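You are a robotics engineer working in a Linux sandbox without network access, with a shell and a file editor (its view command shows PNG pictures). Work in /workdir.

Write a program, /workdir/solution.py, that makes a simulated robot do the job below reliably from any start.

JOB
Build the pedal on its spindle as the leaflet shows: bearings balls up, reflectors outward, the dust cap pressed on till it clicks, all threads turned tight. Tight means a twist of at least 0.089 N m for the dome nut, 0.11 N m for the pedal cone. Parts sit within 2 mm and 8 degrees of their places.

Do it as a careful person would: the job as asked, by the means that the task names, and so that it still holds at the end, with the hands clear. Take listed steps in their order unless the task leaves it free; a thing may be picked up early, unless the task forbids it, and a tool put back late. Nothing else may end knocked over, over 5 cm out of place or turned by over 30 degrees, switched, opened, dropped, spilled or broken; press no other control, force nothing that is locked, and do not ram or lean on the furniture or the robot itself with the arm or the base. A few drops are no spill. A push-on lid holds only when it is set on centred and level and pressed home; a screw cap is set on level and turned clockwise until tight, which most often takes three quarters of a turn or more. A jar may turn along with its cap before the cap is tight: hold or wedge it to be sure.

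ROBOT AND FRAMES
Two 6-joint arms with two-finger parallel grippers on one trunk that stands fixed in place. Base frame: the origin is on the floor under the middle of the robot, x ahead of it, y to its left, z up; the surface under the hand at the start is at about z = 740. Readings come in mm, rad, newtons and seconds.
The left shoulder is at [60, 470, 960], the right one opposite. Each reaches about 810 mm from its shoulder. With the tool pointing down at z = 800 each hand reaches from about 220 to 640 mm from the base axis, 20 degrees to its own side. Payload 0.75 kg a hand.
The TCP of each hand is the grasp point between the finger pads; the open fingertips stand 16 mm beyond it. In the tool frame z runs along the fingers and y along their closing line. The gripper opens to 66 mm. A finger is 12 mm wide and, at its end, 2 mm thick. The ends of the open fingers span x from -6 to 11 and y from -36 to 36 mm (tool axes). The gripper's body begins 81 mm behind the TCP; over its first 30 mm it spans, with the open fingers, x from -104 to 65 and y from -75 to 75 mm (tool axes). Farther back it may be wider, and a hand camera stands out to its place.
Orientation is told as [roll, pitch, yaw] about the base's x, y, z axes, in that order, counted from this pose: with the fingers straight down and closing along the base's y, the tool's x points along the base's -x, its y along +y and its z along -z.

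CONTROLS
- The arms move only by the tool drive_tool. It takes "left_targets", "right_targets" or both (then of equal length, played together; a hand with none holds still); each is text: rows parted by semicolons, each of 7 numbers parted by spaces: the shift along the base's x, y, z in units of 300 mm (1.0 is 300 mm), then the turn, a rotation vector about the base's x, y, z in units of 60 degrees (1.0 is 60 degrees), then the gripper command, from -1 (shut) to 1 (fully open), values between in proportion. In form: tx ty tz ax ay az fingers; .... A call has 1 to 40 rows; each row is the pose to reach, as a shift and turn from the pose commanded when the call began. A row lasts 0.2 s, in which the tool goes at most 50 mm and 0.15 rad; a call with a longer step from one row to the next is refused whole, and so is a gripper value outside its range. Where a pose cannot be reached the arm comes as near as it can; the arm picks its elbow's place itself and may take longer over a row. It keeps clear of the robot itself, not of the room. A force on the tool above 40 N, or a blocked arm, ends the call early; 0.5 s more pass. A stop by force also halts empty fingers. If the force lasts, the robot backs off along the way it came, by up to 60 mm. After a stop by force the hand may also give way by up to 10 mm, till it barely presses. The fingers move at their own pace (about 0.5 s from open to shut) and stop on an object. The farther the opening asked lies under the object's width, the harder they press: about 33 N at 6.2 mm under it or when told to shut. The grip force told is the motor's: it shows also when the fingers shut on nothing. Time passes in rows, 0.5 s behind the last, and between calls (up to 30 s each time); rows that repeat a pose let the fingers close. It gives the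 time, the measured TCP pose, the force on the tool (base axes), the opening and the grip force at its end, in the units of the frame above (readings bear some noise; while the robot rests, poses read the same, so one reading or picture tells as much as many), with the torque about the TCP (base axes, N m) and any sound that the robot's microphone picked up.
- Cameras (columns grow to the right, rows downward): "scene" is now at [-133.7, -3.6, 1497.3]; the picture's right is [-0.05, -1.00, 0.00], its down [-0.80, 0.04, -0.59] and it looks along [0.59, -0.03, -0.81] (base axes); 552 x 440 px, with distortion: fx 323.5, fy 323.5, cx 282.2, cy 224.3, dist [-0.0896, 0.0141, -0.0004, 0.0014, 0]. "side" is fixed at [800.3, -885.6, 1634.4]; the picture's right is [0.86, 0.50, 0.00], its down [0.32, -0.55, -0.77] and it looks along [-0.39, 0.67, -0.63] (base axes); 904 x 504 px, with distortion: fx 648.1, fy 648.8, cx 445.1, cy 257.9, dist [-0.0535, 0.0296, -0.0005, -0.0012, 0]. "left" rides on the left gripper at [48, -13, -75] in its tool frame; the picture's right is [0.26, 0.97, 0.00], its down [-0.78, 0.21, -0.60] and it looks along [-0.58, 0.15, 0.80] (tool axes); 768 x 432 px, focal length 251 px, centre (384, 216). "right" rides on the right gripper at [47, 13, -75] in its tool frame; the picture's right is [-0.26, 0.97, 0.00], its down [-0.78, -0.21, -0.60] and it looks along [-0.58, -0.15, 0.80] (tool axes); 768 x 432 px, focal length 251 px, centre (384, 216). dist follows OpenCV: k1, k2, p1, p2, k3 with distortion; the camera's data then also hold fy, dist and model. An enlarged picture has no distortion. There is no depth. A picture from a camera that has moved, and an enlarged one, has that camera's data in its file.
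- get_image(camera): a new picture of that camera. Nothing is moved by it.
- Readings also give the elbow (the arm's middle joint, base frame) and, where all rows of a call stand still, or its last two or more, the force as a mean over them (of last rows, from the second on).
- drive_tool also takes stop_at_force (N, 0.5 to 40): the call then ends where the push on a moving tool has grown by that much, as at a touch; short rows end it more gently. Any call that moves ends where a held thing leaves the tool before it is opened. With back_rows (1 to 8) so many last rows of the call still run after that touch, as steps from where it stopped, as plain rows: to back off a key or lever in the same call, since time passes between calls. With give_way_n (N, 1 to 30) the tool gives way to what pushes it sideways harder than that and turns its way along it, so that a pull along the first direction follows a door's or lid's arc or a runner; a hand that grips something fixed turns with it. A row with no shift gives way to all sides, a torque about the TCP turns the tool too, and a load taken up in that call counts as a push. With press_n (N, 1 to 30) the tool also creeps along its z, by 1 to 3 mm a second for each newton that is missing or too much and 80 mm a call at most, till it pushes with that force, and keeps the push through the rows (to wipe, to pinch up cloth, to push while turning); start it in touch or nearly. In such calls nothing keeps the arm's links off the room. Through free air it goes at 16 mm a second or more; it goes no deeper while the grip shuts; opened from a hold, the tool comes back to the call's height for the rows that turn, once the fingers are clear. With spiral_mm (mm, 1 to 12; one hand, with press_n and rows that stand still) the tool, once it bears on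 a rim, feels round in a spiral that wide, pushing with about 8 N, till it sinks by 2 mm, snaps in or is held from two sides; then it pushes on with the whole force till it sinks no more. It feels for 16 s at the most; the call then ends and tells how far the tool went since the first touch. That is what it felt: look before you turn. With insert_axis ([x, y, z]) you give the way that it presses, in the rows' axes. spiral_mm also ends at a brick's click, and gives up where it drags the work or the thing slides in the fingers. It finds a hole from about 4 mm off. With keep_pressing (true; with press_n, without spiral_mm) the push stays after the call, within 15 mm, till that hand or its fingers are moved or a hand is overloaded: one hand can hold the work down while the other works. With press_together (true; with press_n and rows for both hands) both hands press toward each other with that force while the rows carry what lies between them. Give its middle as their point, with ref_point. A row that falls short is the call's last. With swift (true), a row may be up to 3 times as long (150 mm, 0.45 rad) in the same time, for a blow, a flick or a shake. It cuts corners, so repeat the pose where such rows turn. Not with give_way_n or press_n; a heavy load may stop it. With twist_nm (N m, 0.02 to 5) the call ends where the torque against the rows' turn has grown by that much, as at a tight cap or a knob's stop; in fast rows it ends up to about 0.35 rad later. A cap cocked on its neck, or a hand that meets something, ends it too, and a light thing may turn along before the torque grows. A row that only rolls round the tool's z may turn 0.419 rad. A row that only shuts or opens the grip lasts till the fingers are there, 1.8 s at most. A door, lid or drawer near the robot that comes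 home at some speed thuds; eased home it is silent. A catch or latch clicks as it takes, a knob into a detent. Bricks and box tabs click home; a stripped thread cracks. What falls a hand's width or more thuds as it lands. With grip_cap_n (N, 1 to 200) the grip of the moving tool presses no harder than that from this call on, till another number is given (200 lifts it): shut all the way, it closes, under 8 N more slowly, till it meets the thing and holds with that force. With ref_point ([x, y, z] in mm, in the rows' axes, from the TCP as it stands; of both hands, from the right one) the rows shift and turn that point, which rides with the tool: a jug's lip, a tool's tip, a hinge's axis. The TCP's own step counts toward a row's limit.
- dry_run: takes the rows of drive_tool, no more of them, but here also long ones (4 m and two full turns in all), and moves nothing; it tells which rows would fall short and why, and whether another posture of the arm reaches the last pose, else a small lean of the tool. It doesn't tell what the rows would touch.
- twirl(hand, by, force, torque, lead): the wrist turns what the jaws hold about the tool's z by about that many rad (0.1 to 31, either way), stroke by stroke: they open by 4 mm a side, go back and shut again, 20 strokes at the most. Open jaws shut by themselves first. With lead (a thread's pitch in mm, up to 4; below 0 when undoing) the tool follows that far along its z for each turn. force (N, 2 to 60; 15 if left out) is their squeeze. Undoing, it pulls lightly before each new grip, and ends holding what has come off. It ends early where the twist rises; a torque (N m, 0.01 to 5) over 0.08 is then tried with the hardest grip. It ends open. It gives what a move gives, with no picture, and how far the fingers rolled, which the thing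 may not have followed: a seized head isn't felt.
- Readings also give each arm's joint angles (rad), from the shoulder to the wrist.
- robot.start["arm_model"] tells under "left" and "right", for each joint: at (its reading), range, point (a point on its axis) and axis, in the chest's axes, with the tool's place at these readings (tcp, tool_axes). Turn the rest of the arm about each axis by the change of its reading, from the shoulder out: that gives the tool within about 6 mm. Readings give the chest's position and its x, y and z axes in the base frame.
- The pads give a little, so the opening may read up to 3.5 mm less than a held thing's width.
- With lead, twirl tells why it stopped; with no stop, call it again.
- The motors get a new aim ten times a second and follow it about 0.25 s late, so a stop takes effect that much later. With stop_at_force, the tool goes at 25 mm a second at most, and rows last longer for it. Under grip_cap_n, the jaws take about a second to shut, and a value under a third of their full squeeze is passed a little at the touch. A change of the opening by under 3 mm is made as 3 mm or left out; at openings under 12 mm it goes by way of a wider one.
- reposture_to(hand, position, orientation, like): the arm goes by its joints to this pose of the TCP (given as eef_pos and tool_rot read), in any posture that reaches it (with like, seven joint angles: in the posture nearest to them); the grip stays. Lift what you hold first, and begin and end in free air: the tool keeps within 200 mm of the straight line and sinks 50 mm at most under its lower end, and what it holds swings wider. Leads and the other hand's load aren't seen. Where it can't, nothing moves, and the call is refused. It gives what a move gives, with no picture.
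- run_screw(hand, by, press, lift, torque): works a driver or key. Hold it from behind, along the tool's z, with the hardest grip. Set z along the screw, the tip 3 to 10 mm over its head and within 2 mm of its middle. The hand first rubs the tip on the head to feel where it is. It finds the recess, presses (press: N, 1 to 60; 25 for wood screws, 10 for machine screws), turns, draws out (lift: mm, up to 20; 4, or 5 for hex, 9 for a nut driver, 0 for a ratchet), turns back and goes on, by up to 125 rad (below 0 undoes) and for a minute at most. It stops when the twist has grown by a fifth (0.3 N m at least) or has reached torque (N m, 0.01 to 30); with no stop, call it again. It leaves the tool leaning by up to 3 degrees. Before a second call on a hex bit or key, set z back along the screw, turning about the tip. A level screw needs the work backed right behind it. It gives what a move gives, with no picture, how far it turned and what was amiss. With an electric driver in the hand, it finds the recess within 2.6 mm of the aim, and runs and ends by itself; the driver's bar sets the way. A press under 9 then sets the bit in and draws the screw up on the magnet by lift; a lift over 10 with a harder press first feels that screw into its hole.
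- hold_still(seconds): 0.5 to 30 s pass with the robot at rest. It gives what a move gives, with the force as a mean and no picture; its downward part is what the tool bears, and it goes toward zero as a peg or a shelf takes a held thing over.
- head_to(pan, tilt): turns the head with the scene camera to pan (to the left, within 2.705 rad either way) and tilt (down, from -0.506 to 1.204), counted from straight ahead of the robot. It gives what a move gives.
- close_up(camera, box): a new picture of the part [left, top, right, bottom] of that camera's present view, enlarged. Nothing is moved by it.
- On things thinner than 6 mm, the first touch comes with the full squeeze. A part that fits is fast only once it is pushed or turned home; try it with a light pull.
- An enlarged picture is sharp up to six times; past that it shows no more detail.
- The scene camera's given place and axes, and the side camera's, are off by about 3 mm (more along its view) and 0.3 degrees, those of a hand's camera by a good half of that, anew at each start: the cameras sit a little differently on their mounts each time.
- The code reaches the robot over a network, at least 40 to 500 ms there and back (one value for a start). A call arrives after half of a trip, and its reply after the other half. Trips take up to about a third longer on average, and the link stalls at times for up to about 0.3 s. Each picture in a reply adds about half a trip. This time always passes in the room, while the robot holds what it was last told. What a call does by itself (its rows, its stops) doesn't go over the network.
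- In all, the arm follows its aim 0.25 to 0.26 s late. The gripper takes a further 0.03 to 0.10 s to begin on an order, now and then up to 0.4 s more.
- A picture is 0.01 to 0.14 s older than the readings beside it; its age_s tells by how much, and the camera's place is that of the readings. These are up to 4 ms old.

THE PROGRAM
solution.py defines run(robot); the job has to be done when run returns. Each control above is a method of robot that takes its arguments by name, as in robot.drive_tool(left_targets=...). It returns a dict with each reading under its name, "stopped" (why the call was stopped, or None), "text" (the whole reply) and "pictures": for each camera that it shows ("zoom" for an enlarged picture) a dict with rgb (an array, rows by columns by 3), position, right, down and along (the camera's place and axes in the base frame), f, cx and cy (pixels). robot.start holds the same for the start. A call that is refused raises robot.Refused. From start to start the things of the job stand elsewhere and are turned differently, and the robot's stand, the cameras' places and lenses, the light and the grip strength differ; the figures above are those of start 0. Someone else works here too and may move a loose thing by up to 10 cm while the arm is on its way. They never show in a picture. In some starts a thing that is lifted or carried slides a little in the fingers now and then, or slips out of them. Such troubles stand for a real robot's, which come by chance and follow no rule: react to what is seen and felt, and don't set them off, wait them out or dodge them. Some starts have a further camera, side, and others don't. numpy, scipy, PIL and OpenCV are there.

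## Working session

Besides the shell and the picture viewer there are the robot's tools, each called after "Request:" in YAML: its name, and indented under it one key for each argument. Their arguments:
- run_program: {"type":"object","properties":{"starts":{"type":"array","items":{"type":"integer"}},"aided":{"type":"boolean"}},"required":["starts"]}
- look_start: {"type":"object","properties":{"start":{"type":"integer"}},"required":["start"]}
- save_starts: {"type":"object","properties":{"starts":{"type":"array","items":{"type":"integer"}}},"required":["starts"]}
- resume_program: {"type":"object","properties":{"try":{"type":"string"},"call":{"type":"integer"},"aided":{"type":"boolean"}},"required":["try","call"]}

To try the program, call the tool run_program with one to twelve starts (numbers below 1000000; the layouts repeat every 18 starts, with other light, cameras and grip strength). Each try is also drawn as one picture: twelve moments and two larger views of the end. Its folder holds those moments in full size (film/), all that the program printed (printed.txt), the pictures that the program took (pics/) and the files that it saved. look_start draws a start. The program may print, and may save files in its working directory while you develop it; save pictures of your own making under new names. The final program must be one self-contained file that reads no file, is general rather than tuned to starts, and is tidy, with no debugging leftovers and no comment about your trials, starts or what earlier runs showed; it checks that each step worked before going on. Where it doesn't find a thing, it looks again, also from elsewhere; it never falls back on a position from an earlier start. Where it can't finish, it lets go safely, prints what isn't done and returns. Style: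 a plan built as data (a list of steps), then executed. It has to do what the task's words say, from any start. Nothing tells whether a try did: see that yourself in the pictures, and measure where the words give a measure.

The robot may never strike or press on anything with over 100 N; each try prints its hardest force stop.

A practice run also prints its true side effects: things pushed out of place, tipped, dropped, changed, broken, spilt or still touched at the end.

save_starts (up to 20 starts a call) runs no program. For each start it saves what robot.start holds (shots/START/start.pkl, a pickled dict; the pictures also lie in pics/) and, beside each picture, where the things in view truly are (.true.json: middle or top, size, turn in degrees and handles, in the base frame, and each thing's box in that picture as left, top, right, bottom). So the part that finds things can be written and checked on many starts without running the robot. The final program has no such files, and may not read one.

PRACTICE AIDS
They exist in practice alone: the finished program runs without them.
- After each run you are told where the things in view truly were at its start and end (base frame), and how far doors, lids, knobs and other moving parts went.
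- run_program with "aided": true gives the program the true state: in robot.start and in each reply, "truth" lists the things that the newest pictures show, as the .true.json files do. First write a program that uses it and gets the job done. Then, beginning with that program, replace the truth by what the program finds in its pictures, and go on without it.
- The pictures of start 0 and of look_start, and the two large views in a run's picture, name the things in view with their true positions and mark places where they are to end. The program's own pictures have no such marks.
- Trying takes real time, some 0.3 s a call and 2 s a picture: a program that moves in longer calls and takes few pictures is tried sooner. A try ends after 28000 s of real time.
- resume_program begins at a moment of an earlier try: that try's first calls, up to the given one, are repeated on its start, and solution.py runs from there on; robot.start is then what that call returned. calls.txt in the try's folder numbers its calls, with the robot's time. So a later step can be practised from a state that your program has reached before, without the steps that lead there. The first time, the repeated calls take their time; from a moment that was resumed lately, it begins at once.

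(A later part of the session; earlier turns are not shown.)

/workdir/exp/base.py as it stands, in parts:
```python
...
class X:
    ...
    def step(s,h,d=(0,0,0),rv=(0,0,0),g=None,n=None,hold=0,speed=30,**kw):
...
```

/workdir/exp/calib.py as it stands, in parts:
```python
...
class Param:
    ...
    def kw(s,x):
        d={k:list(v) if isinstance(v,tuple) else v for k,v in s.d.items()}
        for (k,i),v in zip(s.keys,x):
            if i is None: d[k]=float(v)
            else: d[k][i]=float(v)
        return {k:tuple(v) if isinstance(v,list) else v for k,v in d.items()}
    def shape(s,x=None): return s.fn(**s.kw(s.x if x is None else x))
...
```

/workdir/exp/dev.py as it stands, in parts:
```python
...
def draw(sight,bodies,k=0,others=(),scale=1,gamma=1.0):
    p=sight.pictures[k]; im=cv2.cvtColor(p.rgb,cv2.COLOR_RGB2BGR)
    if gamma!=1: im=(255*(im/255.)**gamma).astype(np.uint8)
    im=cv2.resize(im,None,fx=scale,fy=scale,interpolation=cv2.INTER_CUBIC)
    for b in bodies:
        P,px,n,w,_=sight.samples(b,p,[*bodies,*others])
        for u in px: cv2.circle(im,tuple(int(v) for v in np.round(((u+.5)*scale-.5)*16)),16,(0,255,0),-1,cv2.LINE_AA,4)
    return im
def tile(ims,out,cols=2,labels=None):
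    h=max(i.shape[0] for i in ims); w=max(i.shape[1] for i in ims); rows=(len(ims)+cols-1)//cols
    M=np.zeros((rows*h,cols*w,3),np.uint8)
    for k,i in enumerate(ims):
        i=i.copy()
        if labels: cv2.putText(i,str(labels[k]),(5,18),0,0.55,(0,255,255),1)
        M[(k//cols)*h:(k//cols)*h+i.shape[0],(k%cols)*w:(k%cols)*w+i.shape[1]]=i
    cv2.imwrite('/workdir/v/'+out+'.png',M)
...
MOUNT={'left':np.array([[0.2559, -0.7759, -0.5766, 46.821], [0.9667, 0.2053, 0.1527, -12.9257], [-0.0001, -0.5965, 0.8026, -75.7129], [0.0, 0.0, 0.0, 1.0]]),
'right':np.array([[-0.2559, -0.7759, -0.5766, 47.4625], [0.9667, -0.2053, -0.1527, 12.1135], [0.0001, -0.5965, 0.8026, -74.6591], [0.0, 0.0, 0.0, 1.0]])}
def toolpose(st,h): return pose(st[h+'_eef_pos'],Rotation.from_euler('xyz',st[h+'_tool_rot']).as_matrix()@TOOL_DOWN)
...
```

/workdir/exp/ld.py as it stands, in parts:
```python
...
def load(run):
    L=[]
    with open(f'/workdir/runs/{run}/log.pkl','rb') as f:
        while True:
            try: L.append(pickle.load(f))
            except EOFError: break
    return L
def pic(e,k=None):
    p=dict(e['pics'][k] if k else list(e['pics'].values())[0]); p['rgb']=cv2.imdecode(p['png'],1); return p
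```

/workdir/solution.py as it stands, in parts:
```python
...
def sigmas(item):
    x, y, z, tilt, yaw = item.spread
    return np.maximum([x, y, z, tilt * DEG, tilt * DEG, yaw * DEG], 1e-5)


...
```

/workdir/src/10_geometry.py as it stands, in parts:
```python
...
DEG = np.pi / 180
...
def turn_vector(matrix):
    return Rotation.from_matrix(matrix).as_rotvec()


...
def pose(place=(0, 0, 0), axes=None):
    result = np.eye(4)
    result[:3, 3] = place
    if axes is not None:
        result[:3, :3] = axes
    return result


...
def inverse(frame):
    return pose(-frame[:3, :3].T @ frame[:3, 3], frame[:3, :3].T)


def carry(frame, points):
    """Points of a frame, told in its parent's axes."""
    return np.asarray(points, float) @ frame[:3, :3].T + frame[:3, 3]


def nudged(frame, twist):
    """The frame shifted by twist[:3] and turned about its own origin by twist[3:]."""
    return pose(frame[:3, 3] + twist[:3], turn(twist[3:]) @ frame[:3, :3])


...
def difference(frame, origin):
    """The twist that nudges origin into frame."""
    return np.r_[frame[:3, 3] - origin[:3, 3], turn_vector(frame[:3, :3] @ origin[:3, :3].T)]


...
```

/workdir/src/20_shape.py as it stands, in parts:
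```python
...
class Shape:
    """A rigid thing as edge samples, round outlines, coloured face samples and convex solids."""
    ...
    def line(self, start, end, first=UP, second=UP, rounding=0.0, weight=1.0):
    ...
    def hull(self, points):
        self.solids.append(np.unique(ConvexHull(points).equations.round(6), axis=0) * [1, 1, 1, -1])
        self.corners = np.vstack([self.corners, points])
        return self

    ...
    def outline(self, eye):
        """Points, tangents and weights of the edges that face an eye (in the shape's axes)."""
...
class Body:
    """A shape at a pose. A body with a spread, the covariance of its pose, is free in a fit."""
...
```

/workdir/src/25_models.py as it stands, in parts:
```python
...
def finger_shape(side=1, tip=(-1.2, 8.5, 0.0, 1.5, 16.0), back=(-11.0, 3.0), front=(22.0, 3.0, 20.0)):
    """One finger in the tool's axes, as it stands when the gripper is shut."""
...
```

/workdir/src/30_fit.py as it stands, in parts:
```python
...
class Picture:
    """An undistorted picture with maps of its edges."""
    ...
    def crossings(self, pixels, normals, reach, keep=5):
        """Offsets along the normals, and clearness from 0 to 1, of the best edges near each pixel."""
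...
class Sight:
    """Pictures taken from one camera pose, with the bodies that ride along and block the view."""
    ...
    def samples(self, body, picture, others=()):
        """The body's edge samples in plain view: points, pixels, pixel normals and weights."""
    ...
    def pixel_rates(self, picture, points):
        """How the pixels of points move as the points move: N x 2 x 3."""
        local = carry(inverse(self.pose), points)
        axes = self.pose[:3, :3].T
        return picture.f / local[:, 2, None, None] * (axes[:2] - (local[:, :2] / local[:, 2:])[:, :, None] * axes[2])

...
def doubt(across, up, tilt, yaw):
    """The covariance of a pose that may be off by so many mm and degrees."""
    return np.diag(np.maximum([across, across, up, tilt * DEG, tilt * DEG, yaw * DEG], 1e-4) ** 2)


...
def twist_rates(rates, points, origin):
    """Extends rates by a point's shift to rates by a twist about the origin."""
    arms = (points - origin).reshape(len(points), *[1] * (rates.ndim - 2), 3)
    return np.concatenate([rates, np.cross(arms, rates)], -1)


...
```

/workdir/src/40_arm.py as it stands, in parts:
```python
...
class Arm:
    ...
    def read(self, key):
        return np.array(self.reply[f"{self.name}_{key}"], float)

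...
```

```bash
cd /workdir && cat build.sh exp/harness.py exp/dev.py exp/ld.py exp/calib.py exp/e6.py exp/m5.py
```

```text
#!/bin/bash
# build.sh            -> final solution.py ;  build.sh exp/x.py ... -> with the harness and these files appended
cd /workdir
if [ $# -eq 0 ]; then cat src/[0-9]*.py > solution.py; else (echo 'import os; os.environ["OPENBLAS_NUM_THREADS"]="1"'; cat src/[0-9]*.py exp/harness.py "$@") > solution.py; fi
python -c "import ast;ast.parse(open('/workdir/solution.py').read())" && wc -l solution.py


# ================= development harness
import os as _os, pickle as _pickle, time as _time, sys as _sys
START = int(_os.getcwd().split('start')[-1]) if 'start' in _os.getcwd() else -1
_T0 = _time.time()
np.set_printoptions(suppress=True, linewidth=200, precision=2)
cv2.setNumThreads(1)
def say(*a):
    with open('say.txt', 'a') as f: print(f'[{Rec.n}]', *a, file=f)
class Rec:
    n = 0
    truth = []
    def __init__(s, robot):
        s._r = robot; s.start = robot.start; s.Refused = robot.Refused; s._rec('start', {}, robot.start)
    def _rec(s, name, kw, r):
        e = {k: v for k, v in r.items() if k != 'pictures'}; e.update(call=name, kw=kw, n=Rec.n, real=_time.time() - _T0, cpu=_time.process_time())
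        e['pics'] = {c: {**{k: v for k, v in p.items() if k != 'rgb'}, 'png': cv2.imencode('.png', p['rgb'], [cv2.IMWRITE_PNG_COMPRESSION, 1])[1]} for c, p in r.get('pictures', {}).items()}
        if 'truth' in r: Rec.truth = r['truth']
        with open('log.pkl', 'ab') as f: _pickle.dump(e, f)
    def __getattr__(s, name):
        def call(**kw):
            r = getattr(s._r, name)(**kw); Rec.n += 1; s._rec(name, kw, r)
            odd = [l for l in r['text'].split('\n') if not l.startswith(('left', 'right', 'time_s', 'chest', 'head'))] if name not in ('get_image', 'close_up') else []
            if odd: say('  !', name, ' | '.join(odd)[:400])
            return r
        return call
import sys,glob,os,pickle,json,time
sys.path.insert(0,'/workdir/exp')
from ld import *
for _f in sorted(glob.glob('/workdir/src/[0-9]*.py')): exec(compile(open(_f).read(),_f,'exec'))
np.set_printoptions(suppress=True,linewidth=170,precision=2)
def draw(sight,bodies,k=0,others=(),scale=1,gamma=1.0):
    p=sight.pictures[k]; im=cv2.cvtColor(p.rgb,cv2.COLOR_RGB2BGR)
    if gamma!=1: im=(255*(im/255.)**gamma).astype(np.uint8)
    im=cv2.resize(im,None,fx=scale,fy=scale,interpolation=cv2.INTER_CUBIC)
    for b in bodies:
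        P,px,n,w,_=sight.samples(b,p,[*bodies,*others])
        for u in px: cv2.circle(im,tuple(int(v) for v in np.round(((u+.5)*scale-.5)*16)),16,(0,255,0),-1,cv2.LINE_AA,4)
    return im
def tile(ims,out,cols=2,labels=None):
    h=max(i.shape[0] for i in ims); w=max(i.shape[1] for i in ims); rows=(len(ims)+cols-1)//cols
    M=np.zeros((rows*h,cols*w,3),np.uint8)
    for k,i in enumerate(ims):
        i=i.copy()
        if labels: cv2.putText(i,str(labels[k]),(5,18),0,0.55,(0,255,255),1)
        M[(k//cols)*h:(k//cols)*h+i.shape[0],(k%cols)*w:(k%cols)*w+i.shape[1]]=i
    cv2.imwrite('/workdir/v/'+out+'.png',M)
def lookat(p,pose_,centre,yaw,size,res=4):
    "orthophoto of the level z=centre[2]"
    g=np.mgrid[-size[1]/2:size[1]/2:1/res,-size[0]/2:size[0]/2:1/res]
    P=carry(upright(*centre,yaw),np.dstack([g[1],-g[0],0*g[0]]))
    return cv2.cvtColor(cv2.remap(p.rgb,p.project(carry(inverse(pose_),P)).astype(np.float32),None,cv2.INTER_CUBIC),cv2.COLOR_RGB2BGR)
MOUNT={'left':np.array([[0.2559, -0.7759, -0.5766, 46.821], [0.9667, 0.2053, 0.1527, -12.9257], [-0.0001, -0.5965, 0.8026, -75.7129], [0.0, 0.0, 0.0, 1.0]]),
'right':np.array([[-0.2559, -0.7759, -0.5766, 47.4625], [0.9667, -0.2053, -0.1527, 12.1135], [0.0001, -0.5965, 0.8026, -74.6591], [0.0, 0.0, 0.0, 1.0]])}
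def toolpose(st,h): return pose(st[h+'_eef_pos'],Rotation.from_euler('xyz',st[h+'_tool_rot']).as_matrix()@TOOL_DOWN)
_FS={s:finger_shape(s) for s in(1,-1)}
def riders(h,gap,M=None): return [Body(_FS[s],inverse(MOUNT[h] if M is None else M)@pose((0,s*gap/2,0))) for s in(1,-1)]

FSH={'pedal spindle':jig_shape,'blue seal':seal_shape,'pedal bearing':bearing_shape,'studded end plate':studded_plate_shape,'pedal barrel':barrel_shape,'rubber tread block':block_shape,'amber reflector':reflector_shape,'outer end plate':outer_plate_shape,'pedal washer':washer_shape,'dome nut':nut_shape,'pedal cone':cone_shape}
def shot_truth(s):
    out={}
    for f in glob.glob(f'/workdir/shots/{s}/pics/*.true.json'):
        for t in json.load(open(f))['things']: out[(t['name'],tuple(t['centre']))]=t
    return list(out.values())
import pickle, cv2, numpy as np
def load(run):
    L=[]
    with open(f'/workdir/runs/{run}/log.pkl','rb') as f:
        while True:
            try: L.append(pickle.load(f))
            except EOFError: break
    return L
def pic(e,k=None):
    p=dict(e['pics'][k] if k else list(e['pics'].values())[0]); p['rgb']=cv2.imdecode(p['png'],1); return p
from dev import *
import inspect
class Param:
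    def __init__(s,fn,fixed=(),sig=1.5):
        s.fn=fn; s.d={k:p.default for k,p in inspect.signature(fn).parameters.items()}
        s.keys=[(k,i) for k,v in s.d.items() for i in (range(len(v)) if isinstance(v,tuple) else [None]) if k not in fixed and (k,i) not in fixed]
        s.x=np.array([s.d[k] if i is None else s.d[k][i] for k,i in s.keys],float); s.x0=s.x.copy(); s.sig=sig
    def kw(s,x):
        d={k:list(v) if isinstance(v,tuple) else v for k,v in s.d.items()}
        for (k,i),v in zip(s.keys,x):
            if i is None: d[k]=float(v)
            else: d[k][i]=float(v)
        return {k:tuple(v) if isinstance(v,list) else v for k,v in d.items()}
    def shape(s,x=None): return s.fn(**s.kw(s.x if x is None else x))
def bundle(sights,bodies,params,reaches=(8,5,4,3,3),which=None,verbose=True):
    "params: {body: Param}"
    free=[i for i in [*sights,*bodies] if i.spread is not None]; col={i:6*k for k,i in enumerate(free)}; n=6*len(free)
    PS=list({id(p):p for p in params.values()}.values())
    for p in PS: p.col=n; n+=len(p.x)
    means={i:i.pose for i in free}
    st=np.concatenate([sigmas(i)**-2 for i in free]+[np.full(len(p.x),p.sig**-2) for p in PS])
    for reach in reaches:
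        for p in PS:
            p.sh=p.shape(); p.alt=[p.shape(p.x+1e-3*e) for e in np.eye(len(p.x))]
        for b,p in params.items(): b.shape=p.sh
        B=[]
        for s in sights:
            for b in (which(s) if which else bodies):
                for pic_ in s.pictures:
                    P,px,nr,w,ch=s.samples(b,pic_,which(s) if which else bodies)
                    if not len(P): continue
                    sl=np.einsum('ni,nij->nj',nr,s.pixel_rates(pic_,P)); J=np.zeros((len(P),n),np.float32)
                    for it,sg in((b,1),(s,-1)):
                        if it in col: J[:,col[it]:col[it]+6]=sg*twist_rates(sl,P,it.pose[:3,3])
                    if b in params:
                        p=params[b]; eye=carry(inverse(b.pose),s.pose[:3,3]); base=b.shape.outline(eye)[0]
                        for k,a in enumerate(p.alt):
                            q=a.outline(eye)[0]
                            if len(q)==len(base): J[:,p.col+k]=np.sum(sl*(((q-base)[ch]/1e-3)@b.pose[:3,:3].T),1)
                    w=w*np.clip(norm(sl,axis=1)/3,0.1,1)**2
                    B.append((J,w,*pic_.crossings(px,nr,reach)))
        J,w,off,cl=(np.concatenate(x) for x in zip(*B))
        import scipy.sparse as sp
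        J=sp.csr_matrix(J).astype(float)
        dr=np.concatenate([difference(i.pose,means[i]) for i in free]+[p.x-p.x0 for p in PS]); step=np.zeros(n)
        for width in np.geomspace(reach/2,max(reach/5,1.),8):
            o=cl*np.exp(-.5*((off-(J@step)[:,None])/width)**2); t=o.sum(1)+1e-9; tr=w*t/(t+.25)/(2*max(width,1.5)**2)
            A=(J.T@J.multiply(tr[:,None])).toarray()+np.diag(st); step=np.linalg.solve(A,J.T@(tr*(o*off).sum(1)/t)-st*dr)
        for i,k in col.items(): i.pose=nudged(i.pose,step[k:k+6])
        for p in PS: p.x=p.x+step[p.col:p.col+len(p.x)]
    sd=np.sqrt(np.diag(np.linalg.inv(A)))
    for b,p in params.items(): b.shape=p.shape()
    if verbose:
      for p in PS: print(p.fn.__name__,' '.join(f"{k}{'' if i is None else i}={v:.2f}({e:.2f})" for (k,i),v,e in zip(p.keys,p.x,sd[p.col:])))
import glob,json
def run(robot):
    robot=Rec(robot); arms={h:Arm(robot,h) for h in('left','right')}
    T={}
    for f in glob.glob(f'/workdir/shots/{START%18}/pics/*.true.json'):
        for t in json.load(open(f))['things']: T[t['name']]=upright(*t['centre'][:2],749,t['yaw']*DEG)
    mats={'right':T['blue seal']@pose((92,62,0)),'left':T['outer end plate']@pose((66,45,0))}
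    for a in arms.values(): a.park()
    wide=robot.get_image(camera='scene')['pictures']['scene']; H,W=wide['rgb'].shape[:2]
    robot.close_up(camera='scene',box=[0,0,W,H])
    def zoom(cam,frame,f,c,size,P,r):
        l=carry(inverse(frame),P); u=l[:2]/l[2]*f+c; half=np.array(size)*min(0.5,r*f/l[2]/size[0]); u=np.clip(u,half,np.array(size)-half)
        return robot.close_up(camera=cam,box=[int(v) for v in(*(u-half),*(u+half))])
    p=Picture(wide)
    for P,r in((carry(mats['left'],(0,40,20)),220),(carry(mats['right'],(10,0,0)),200),(T['pedal spindle'][:3,3]+40*UP,110)):
        zoom('scene',p.told,p.f,p.centre,p.size,P,r)
    for h,a in arms.items():
        c=carry(mats[h],(0,30 if h=='left' else 0,0)); d=c-a.linkage.shoulder; az=np.arctan2(d[1],d[0])
        for k,da in enumerate((0,a.side*1.1)):
            a.travel(pose(c-heading(az+da)*(30 if k==0 else 10)+UP*215,tool_axes(az+da)))
            p=Picture(robot.get_image(camera=h)['pictures'][h])
            zoom(h,p.told,p.f,p.centre,p.size,c,220)
        for gap in (40,16):
            a.set_fingers(gap); zoom(h,p.told,p.f,p.centre,p.size,carry(a.told,(0,0,0)),60)
        a.set_fingers(66)
        J=T['pedal spindle'][:3,3]; d=J-a.linkage.shoulder; az=np.arctan2(d[1],d[0]); spot=a.linkage.shoulder+heading(az)*min(520,norm(d[:2])); spot[2]=930
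        for da in (-1.6,-0.8,0,0.8,1.6) if START%18 in(8,9,10,12,17) else (0,):
            g=pose(spot,tool_axes(az+da)); a.travel(g); n=Rec.n; e0=a.miss(g,(0,0,16))
            ok=0; say(h,da,'arrive',e0*[1,1,1,57,57,57],ok,Rec.n-n,a.miss(g,(0,0,16))*[1,1,1,57,57,57])
            robot.get_image(camera=h)
        say(a.bias*1000)
        a.park()
from calib import *
L=load('004_start0')
T=L[0]['truth']
F={'pedal spindle':jig_shape,'blue seal':seal_shape,'pedal bearing':bearing_shape,'studded end plate':studded_plate_shape,'pedal barrel':barrel_shape,'rubber tread block':block_shape,'amber reflector':reflector_shape,'outer end plate':outer_plate_shape,'pedal washer':washer_shape,'dome nut':nut_shape,'pedal cone':cone_shape}
bodies=[];fn={}
for t in T:
    P=upright(*t['centre'][:2],t['foot_top_z'][0],t['yaw']*DEG)
    if 'block' in t['name']: P=P@pose((-1.5,0,0))
    b=Body(F[t['name']](),P,None,t['name']); bodies.append(b); fn[b]=F[t['name']]
m1=Body(small_mat_shape(),upright(313,-188,749,-95*DEG)@pose((91,60,0)),None,'m1'); m2=Body(large_mat_shape(),upright(379,280,749,-99*DEG)@pose((69,41,0)),None,'m2')
cap=Body(cap_shape(),m1.pose@pose((-85,50,0)),None,'cap')
bodies+=[m1,m2,cap]; fn[m1]=small_mat_shape; fn[m2]=large_mat_shape; fn[cap]=cap_shape

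poses=pickle.load(open('/workdir/exp/m2.pkl','rb')); S=[]
for e,z in zip(L,L[1:]):
    if e['call']=='get_image':
        h=e['kw']['camera']; s=Sight([Picture(pic(e)),Picture(pic(z))],poses[len(S)],(3,3,3,2,2),riders(h,65)); s.n=e['n']; s.hand=h; S.append(s)
        for p in s.pictures: p.light=None
FIX={jig_shape:('length',('tip',2)),barrel_shape:('height',),block_shape:('height',),reflector_shape:('height',),studded_plate_shape:('offset',),outer_plate_shape:()}
PR={f:Param(f,FIX.get(f,()),3) for f in set(fn.values())}
for b in bodies:
    b.spread=(1,1,0.01 if b.place[2]<750 else 1,0,2)
for b in(m1,m2,cap): b.spread=(4,4,0.5,0,2)
for b in bodies:
    if b.place[2]==749: b.spread=b.spread[:2]+(0.5,0,2)
params={b:PR[fn[b]] for b in bodies}
def which(s): return [b for b in bodies if norm(b.place-s.pose[:3,3])<330 or b in (m1,m2,bodies[0])]
bundle(S,bodies,params,reaches=(16,12,10,8,6,5,4,3,3),which=which)
for b in bodies: print(b.name,b.place,carry(inverse((m1 if b.place[1]<-100 else m2).pose),b.place),round(yaw_of(b.pose)/DEG,1))
pickle.dump(([s.pose for s in S],[b.pose for b in bodies]),open('/workdir/exp/m5.pkl','wb'))
tile([draw(S[k],bodies,1,gamma=.7) for k in (3,7,19,21,23,27,11,32)],'a')
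```

View /workdir/start0/pics/000_scene.png

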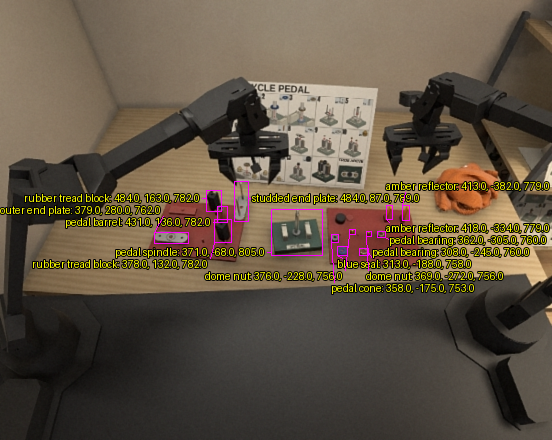

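```bash
cd /workdir/exp && cat > t1.py <<'E'
from dev import *
L=load('011_start44')
ims=[];lab=[]
for e in L:
    if e['pics'] and e['call']!='start':
        p=pic(e); ims.append(cv2.resize(cv2.cvtColor(p['rgb'],cv2.COLOR_RGB2BGR),(512,288))); lab.append(f"{e['n']} {e['kw'].get('camera')} f{p['f']:.0f}")
print(len(ims))
tile(ims[:20],'a',4,lab)
E
python t1.py
```

```text
27
```

View /workdir/v/a.png

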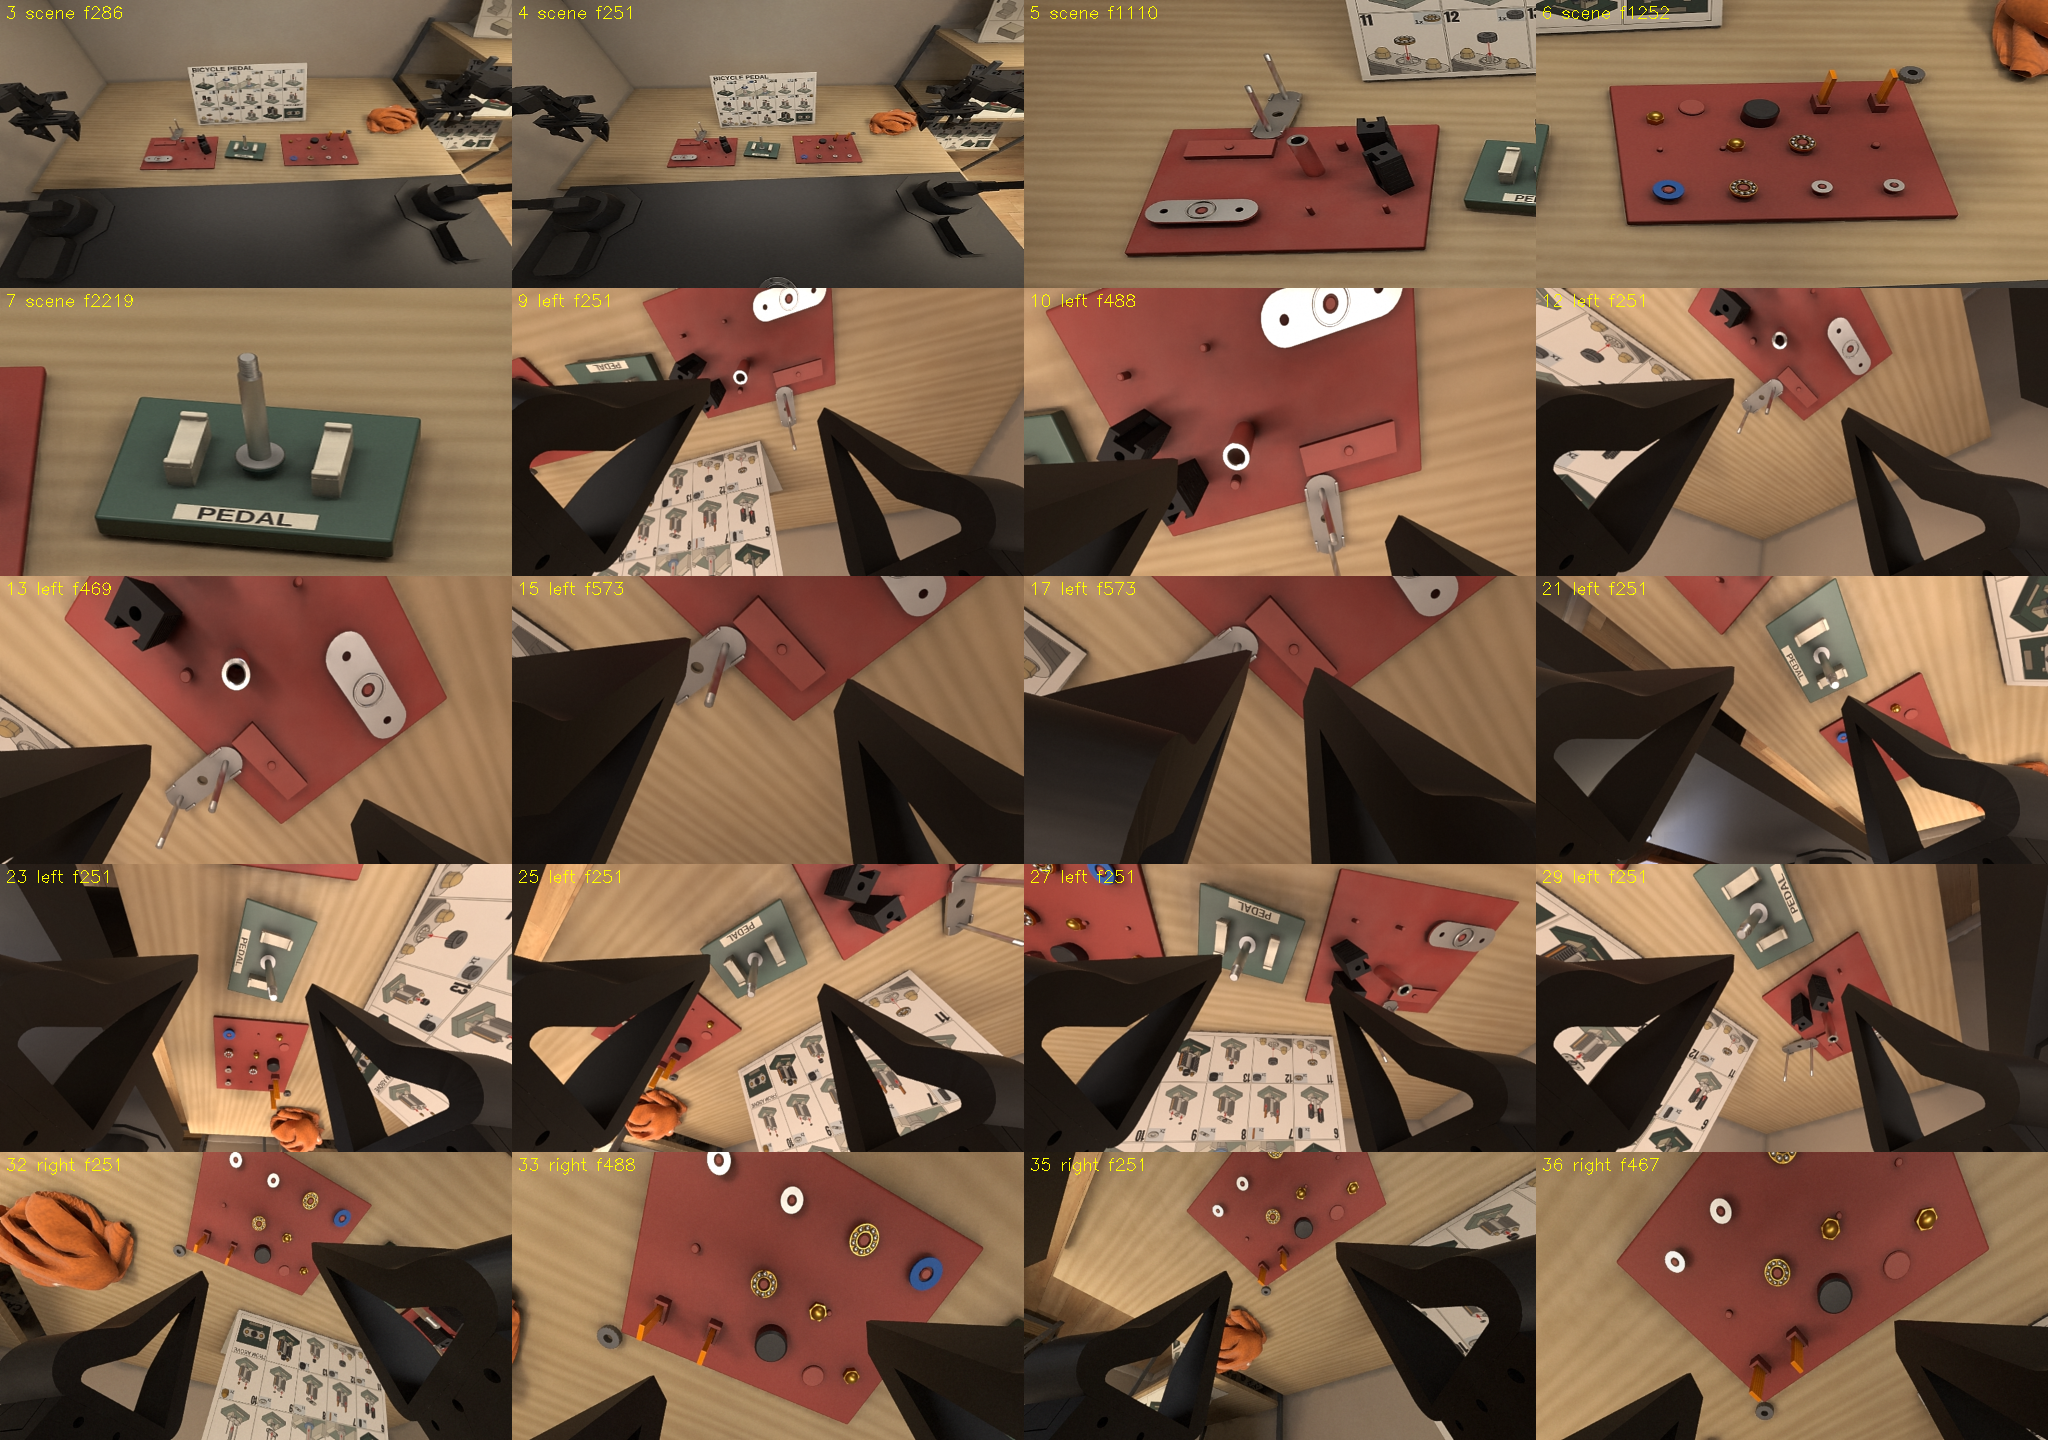

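```bash
cd /workdir/exp && python - <<'E'
s=open('calib.py').read()
s=s.replace("st=np.concatenate([sigmas(i)**-2 for i in free]+[np.full(len(p.x),p.sig**-2) for p in PS])","st=block_diag(*[np.linalg.inv(i.spread) for i in free],*[np.eye(len(p.x))*p.sig**-2 for p in PS])")
s=s.replace("+np.diag(st);","+st;").replace("-st*dr)","-st@dr)")
open('calib.py','w').write(s)
E
cat >> dev.py <<'E'
RUNS={int(os.path.basename(d).split('start')[1])%18:os.path.basename(d) for d in glob.glob('/workdir/runs/01[012]_start*')}
def hand_views(L):
    "(hand, state entry, [picture dicts]) for each arm stand"
    out=[];st=L[0]
    for e in L[1:]:
        if 'left_eef_pos' in e: st=e
        if e['pics'] and e['kw'].get('camera') in('left','right'):
            if out and out[-1][1] is st and out[-1][0]==e['kw']['camera']: out[-1][2].append(e)
            else: out.append((e['kw']['camera'],st,[e]))
    return out
E
cat > f1.py <<'E'
from calib import *
ims=[];lab=[]
for s in (0,8):
    L=load(RUNS[s])
    for h,st,es in hand_views(L):
        g=st[h+'_finger_gap']
        if g<50:
            p=Picture(pic(es[0])); M=inverse(toolpose(st,h))@p.told
            print(s,h,g,M[:3,3],turn_vector(M[:3,:3]@MOUNT[h][:3,:3].T)/DEG)
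            B=[Body(finger_shape(k),pose((0,k*g/2,0))) for k in(1,-1)]
            ims.append(draw(Sight([p],M),B,gamma=.5)); lab.append(f'{s} {h} {g}')
tile(ims[:4],'a',2,lab)
E
python f1.py
```

```text
0 left 40.0 [ 46.85 -12.9  -75.7 ] [ 0.    0.02 -0.  ]
0 left 15.9 [ 46.78 -12.98 -75.93] [ 0.01 -0.04  0.01]
0 right 40.0 [ 47.5   12.07 -74.8 ] [-0.06  0.05  0.09]
0 right 15.9 [ 47.5   12.07 -74.8 ] [-0.06  0.05  0.09]
8 left 40.1 [ 47.01 -12.88 -75.73] [ 0.09 -0.1  -0.1 ]
8 left 16.1 [ 47.07 -12.97 -75.73] [ 0.09 -0.1  -0.1 ]
8 right 40.1 [ 47.81  12.05 -74.78] [ 0.04 -0.13 -0.02]
8 right 16.1 [ 47.72  12.1  -74.88] [ 0.04 -0.13 -0.02]
```

View /workdir/v/a.png

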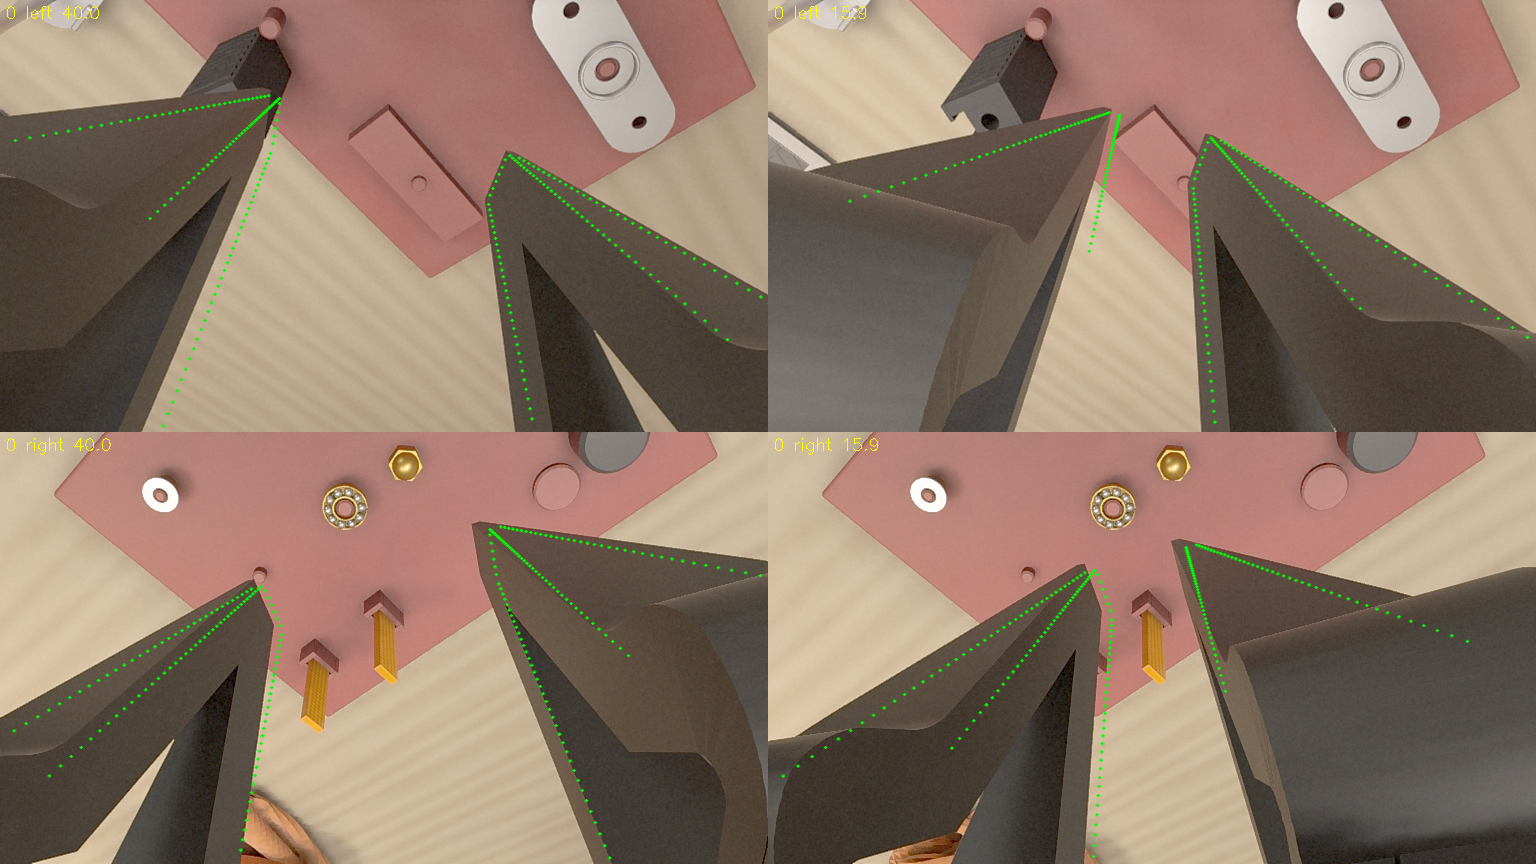

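```bash
cd /workdir/exp && cat > f2.py <<'E'
from calib import *
def fsh(side,a=(-1.2,0.,16.),b=(8.5,0.,16.),c=(8.5,1.5,16.),back=(-11.,3.),out=(22.,20.)):
    S=lambda *r: np.array(r,float)*[1,side,1]
    A,B,C=S(a,b,c); K,O=S((*back,-43),(*out,-43))
    sh=Shape(1.5)
    sh.hull(np.vstack([A,B,C,K,O,S((out[0],back[1],-43))])).hull(np.vstack([K,O,S((out[0],back[1],-43)),S(*itertools.product((-12, 30), (3, 24), (-53, -82)))]))
    sh.line(A,B,weight=3,first=(0,0,-1)).line(A,A+(K-A)*.6,first=(0,0,-1)).line(C,C+(O-C)*.6,first=(0,0,-1))
    return sh
P=Param(lambda a=(-1.2,0.,16.),b=(8.5,0.,16.),c=(8.5,1.5,16.),back=(-11.,3.),out=(22.,20.):None,fixed=[('c',2)],sig=2)
views=[];mounts={}
for s in range(18):
    L=load(RUNS[s])
    seen={}
    for h,st,es in hand_views(L):
        g=st[h+'_finger_gap']
        seen[h]=seen.get(h,0)+1
        if g<50 or seen[h]<=2:
            p=Picture(pic(es[0])); p.light=None; p.tensor=p.tensor[:330].copy(); p.size=np.array([768,330]);
            if s not in(0,1): p.rgb=None
            mounts[s,h]=MOUNT[h].copy(); views.append(((s,h),g,p))
keys=list(mounts); col={k:6*i for i,k in enumerate(keys)}; n=6*len(keys); N=n+len(P.x)
st=block_diag(*[np.linalg.inv(doubt(1.5,1.5,.15,.15))]*len(keys),np.eye(len(P.x))/4)
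import scipy.sparse as sp
for reach in(16,12,8,6,4,3,3):
    sh={k:[fsh(k,**P.kw(P.x+1e-3*e)) for e in np.vstack([0*P.x,np.eye(len(P.x))])] for k in(1,-1)}; B=[]
    for key,g,p in views:
        s=Sight([p],mounts[key]); bs={k:Body(sh[k][0],pose((0,k*g/2,0))) for k in(1,-1)}
        for k,b in bs.items():
            Q,px,nr,w,ch=s.samples(b,p,list(bs.values()))
            if not len(Q): continue
            sl=np.einsum('ni,nij->nj',nr,s.pixel_rates(p,Q)); J=np.zeros((len(Q),N),np.float32)
            J[:,col[key]:col[key]+6]=-twist_rates(sl,Q,s.pose[:3,3]); eye=carry(inverse(b.pose),s.pose[:3,3]); base=b.shape.outline(eye)[0]
            for j,a in enumerate(sh[k][1:]):
                q=a.outline(eye)[0]
                if len(q)==len(base): J[:,n+j]=np.sum(sl*(q-base)[ch]/1e-3,1)
            B.append((J,w,*p.crossings(px,nr,reach)))
    J,w,off,cl=(np.concatenate(x) for x in zip(*B)); J=sp.csr_matrix(J).astype(float)
    dr=np.concatenate([difference(mounts[k],MOUNT[k[1]]) for k in keys]+[P.x-P.x0]); step=np.zeros(N)
    for width in np.geomspace(reach/2,max(reach/5,1.),8):
        o=cl*np.exp(-.5*((off-(J@step)[:,None])/width)**2); t=o.sum(1)+1e-9; tr=w*t/(t+.25)/(2*max(width,1.5)**2)
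        A=(J.T@J.multiply(tr[:,None])).toarray()+st; step=np.linalg.solve(A,J.T@(tr*(o*off).sum(1)/t)-st@dr)
    r=((o*off).sum(1)/t-J@step); print(reach,'rms',np.sqrt(np.sum(tr*r*r)/tr.sum()),np.mean(t>.25))
    for k in keys: mounts[k]=nudged(mounts[k],step[col[k]:col[k]+6])
    P.x=P.x+step[n:]
sd=np.sqrt(np.diag(np.linalg.inv(A)))
print(' '.join(f"{k}{i}={v:.2f}({e:.2f})" for (k,i),v,e in zip(P.keys,P.x,sd[n:])))
for h in('left','right'):
    D=np.array([difference(mounts[s,h],MOUNT[h])*[1,1,1,57,57,57] for s in range(18)]); print(h,D.mean(0),D.std(0)); print(D[:,:3].T)
pickle.dump(mounts,open('mounts.pkl','wb'))
tile([draw(Sight([p],mounts[k]),[Body(fsh(q,**P.kw(P.x)),pose((0,q*g/2,0))) for q in(1,-1)],gamma=.5) for k,g,p in (views[1],views[2],views[3],views[7])],'a')
E
time python f2.py
```

```text
16 rms 0.6160456836939987 0.9502268308489955
12 rms 0.35706402356223743 0.9955497054030337
8 rms 0.29985000965765485 0.9949339489547262
6 rms 0.2877907858497121 0.9930760353891525
4 rms 0.2805467119506688 0.9928200525674723
3 rms 0.2803751670307256 0.9927559458939675
3 rms 0.28031988882170344 0.9928200525674723
a0=-1.38(0.25) a1=-0.13(0.02) a2=16.58(0.26) b0=8.45(2.00) b1=-0.03(0.03) b2=17.06(0.29) c0=8.43(0.26) c1=2.39(0.16) back0=-22.58(0.32) back1=5.76(0.07) out0=20.39(0.26) out1=27.77(0.25)
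left [ 0.66  0.59  0.32 -0.04  0.01 -0.04] [1.92 0.8  1.9  0.05 0.05 0.05]
[[-1.67  2.36 -0.13  1.73 -0.63  0.07  2.18 -1.25 -1.29  4.09 -0.75 -1.77  1.74  2.73  1.29 -1.34  4.47 -0.02]
 [ 1.4   1.23  0.88  1.25  1.32 -0.54 -0.19  1.05  1.67 -0.07 -0.07 -0.33  2.06  0.39 -0.23  0.81  0.65 -0.61]
 [ 3.62 -1.39  0.71 -1.02  2.56 -1.66 -2.89  0.86  4.32 -0.21  1.36  0.45  1.92  0.37 -2.52  0.56 -0.34 -0.9 ]]
right [-0.23  0.31 -0.62 -0.06 -0.01  0.02] [1.31 0.99 1.37 0.04 0.04 0.05]
[[-0.04 -0.49 -0.88 -0.21 -1.64 -1.91  0.32 -0.9  -0.67  0.07 -1.08  2.95 -0.83 -0.54 -0.42  0.59 -1.57  3.05]
 [ 2.38 -0.27  0.07 -0.81 -0.25  0.48  0.13 -1.5  -0.68 -0.27  1.    1.58 -1.03  1.16  0.3   1.16  1.33  0.82]
 [-2.66 -1.59  1.24 -1.16  0.93  3.08 -1.82 -0.66 -0.34 -2.29 -0.93 -1.36 -0.84 -0.19 -0.73 -0.56  0.71 -1.9 ]]
real	0m8.113s
user	0m7.515s
sys	0m0.867s
```

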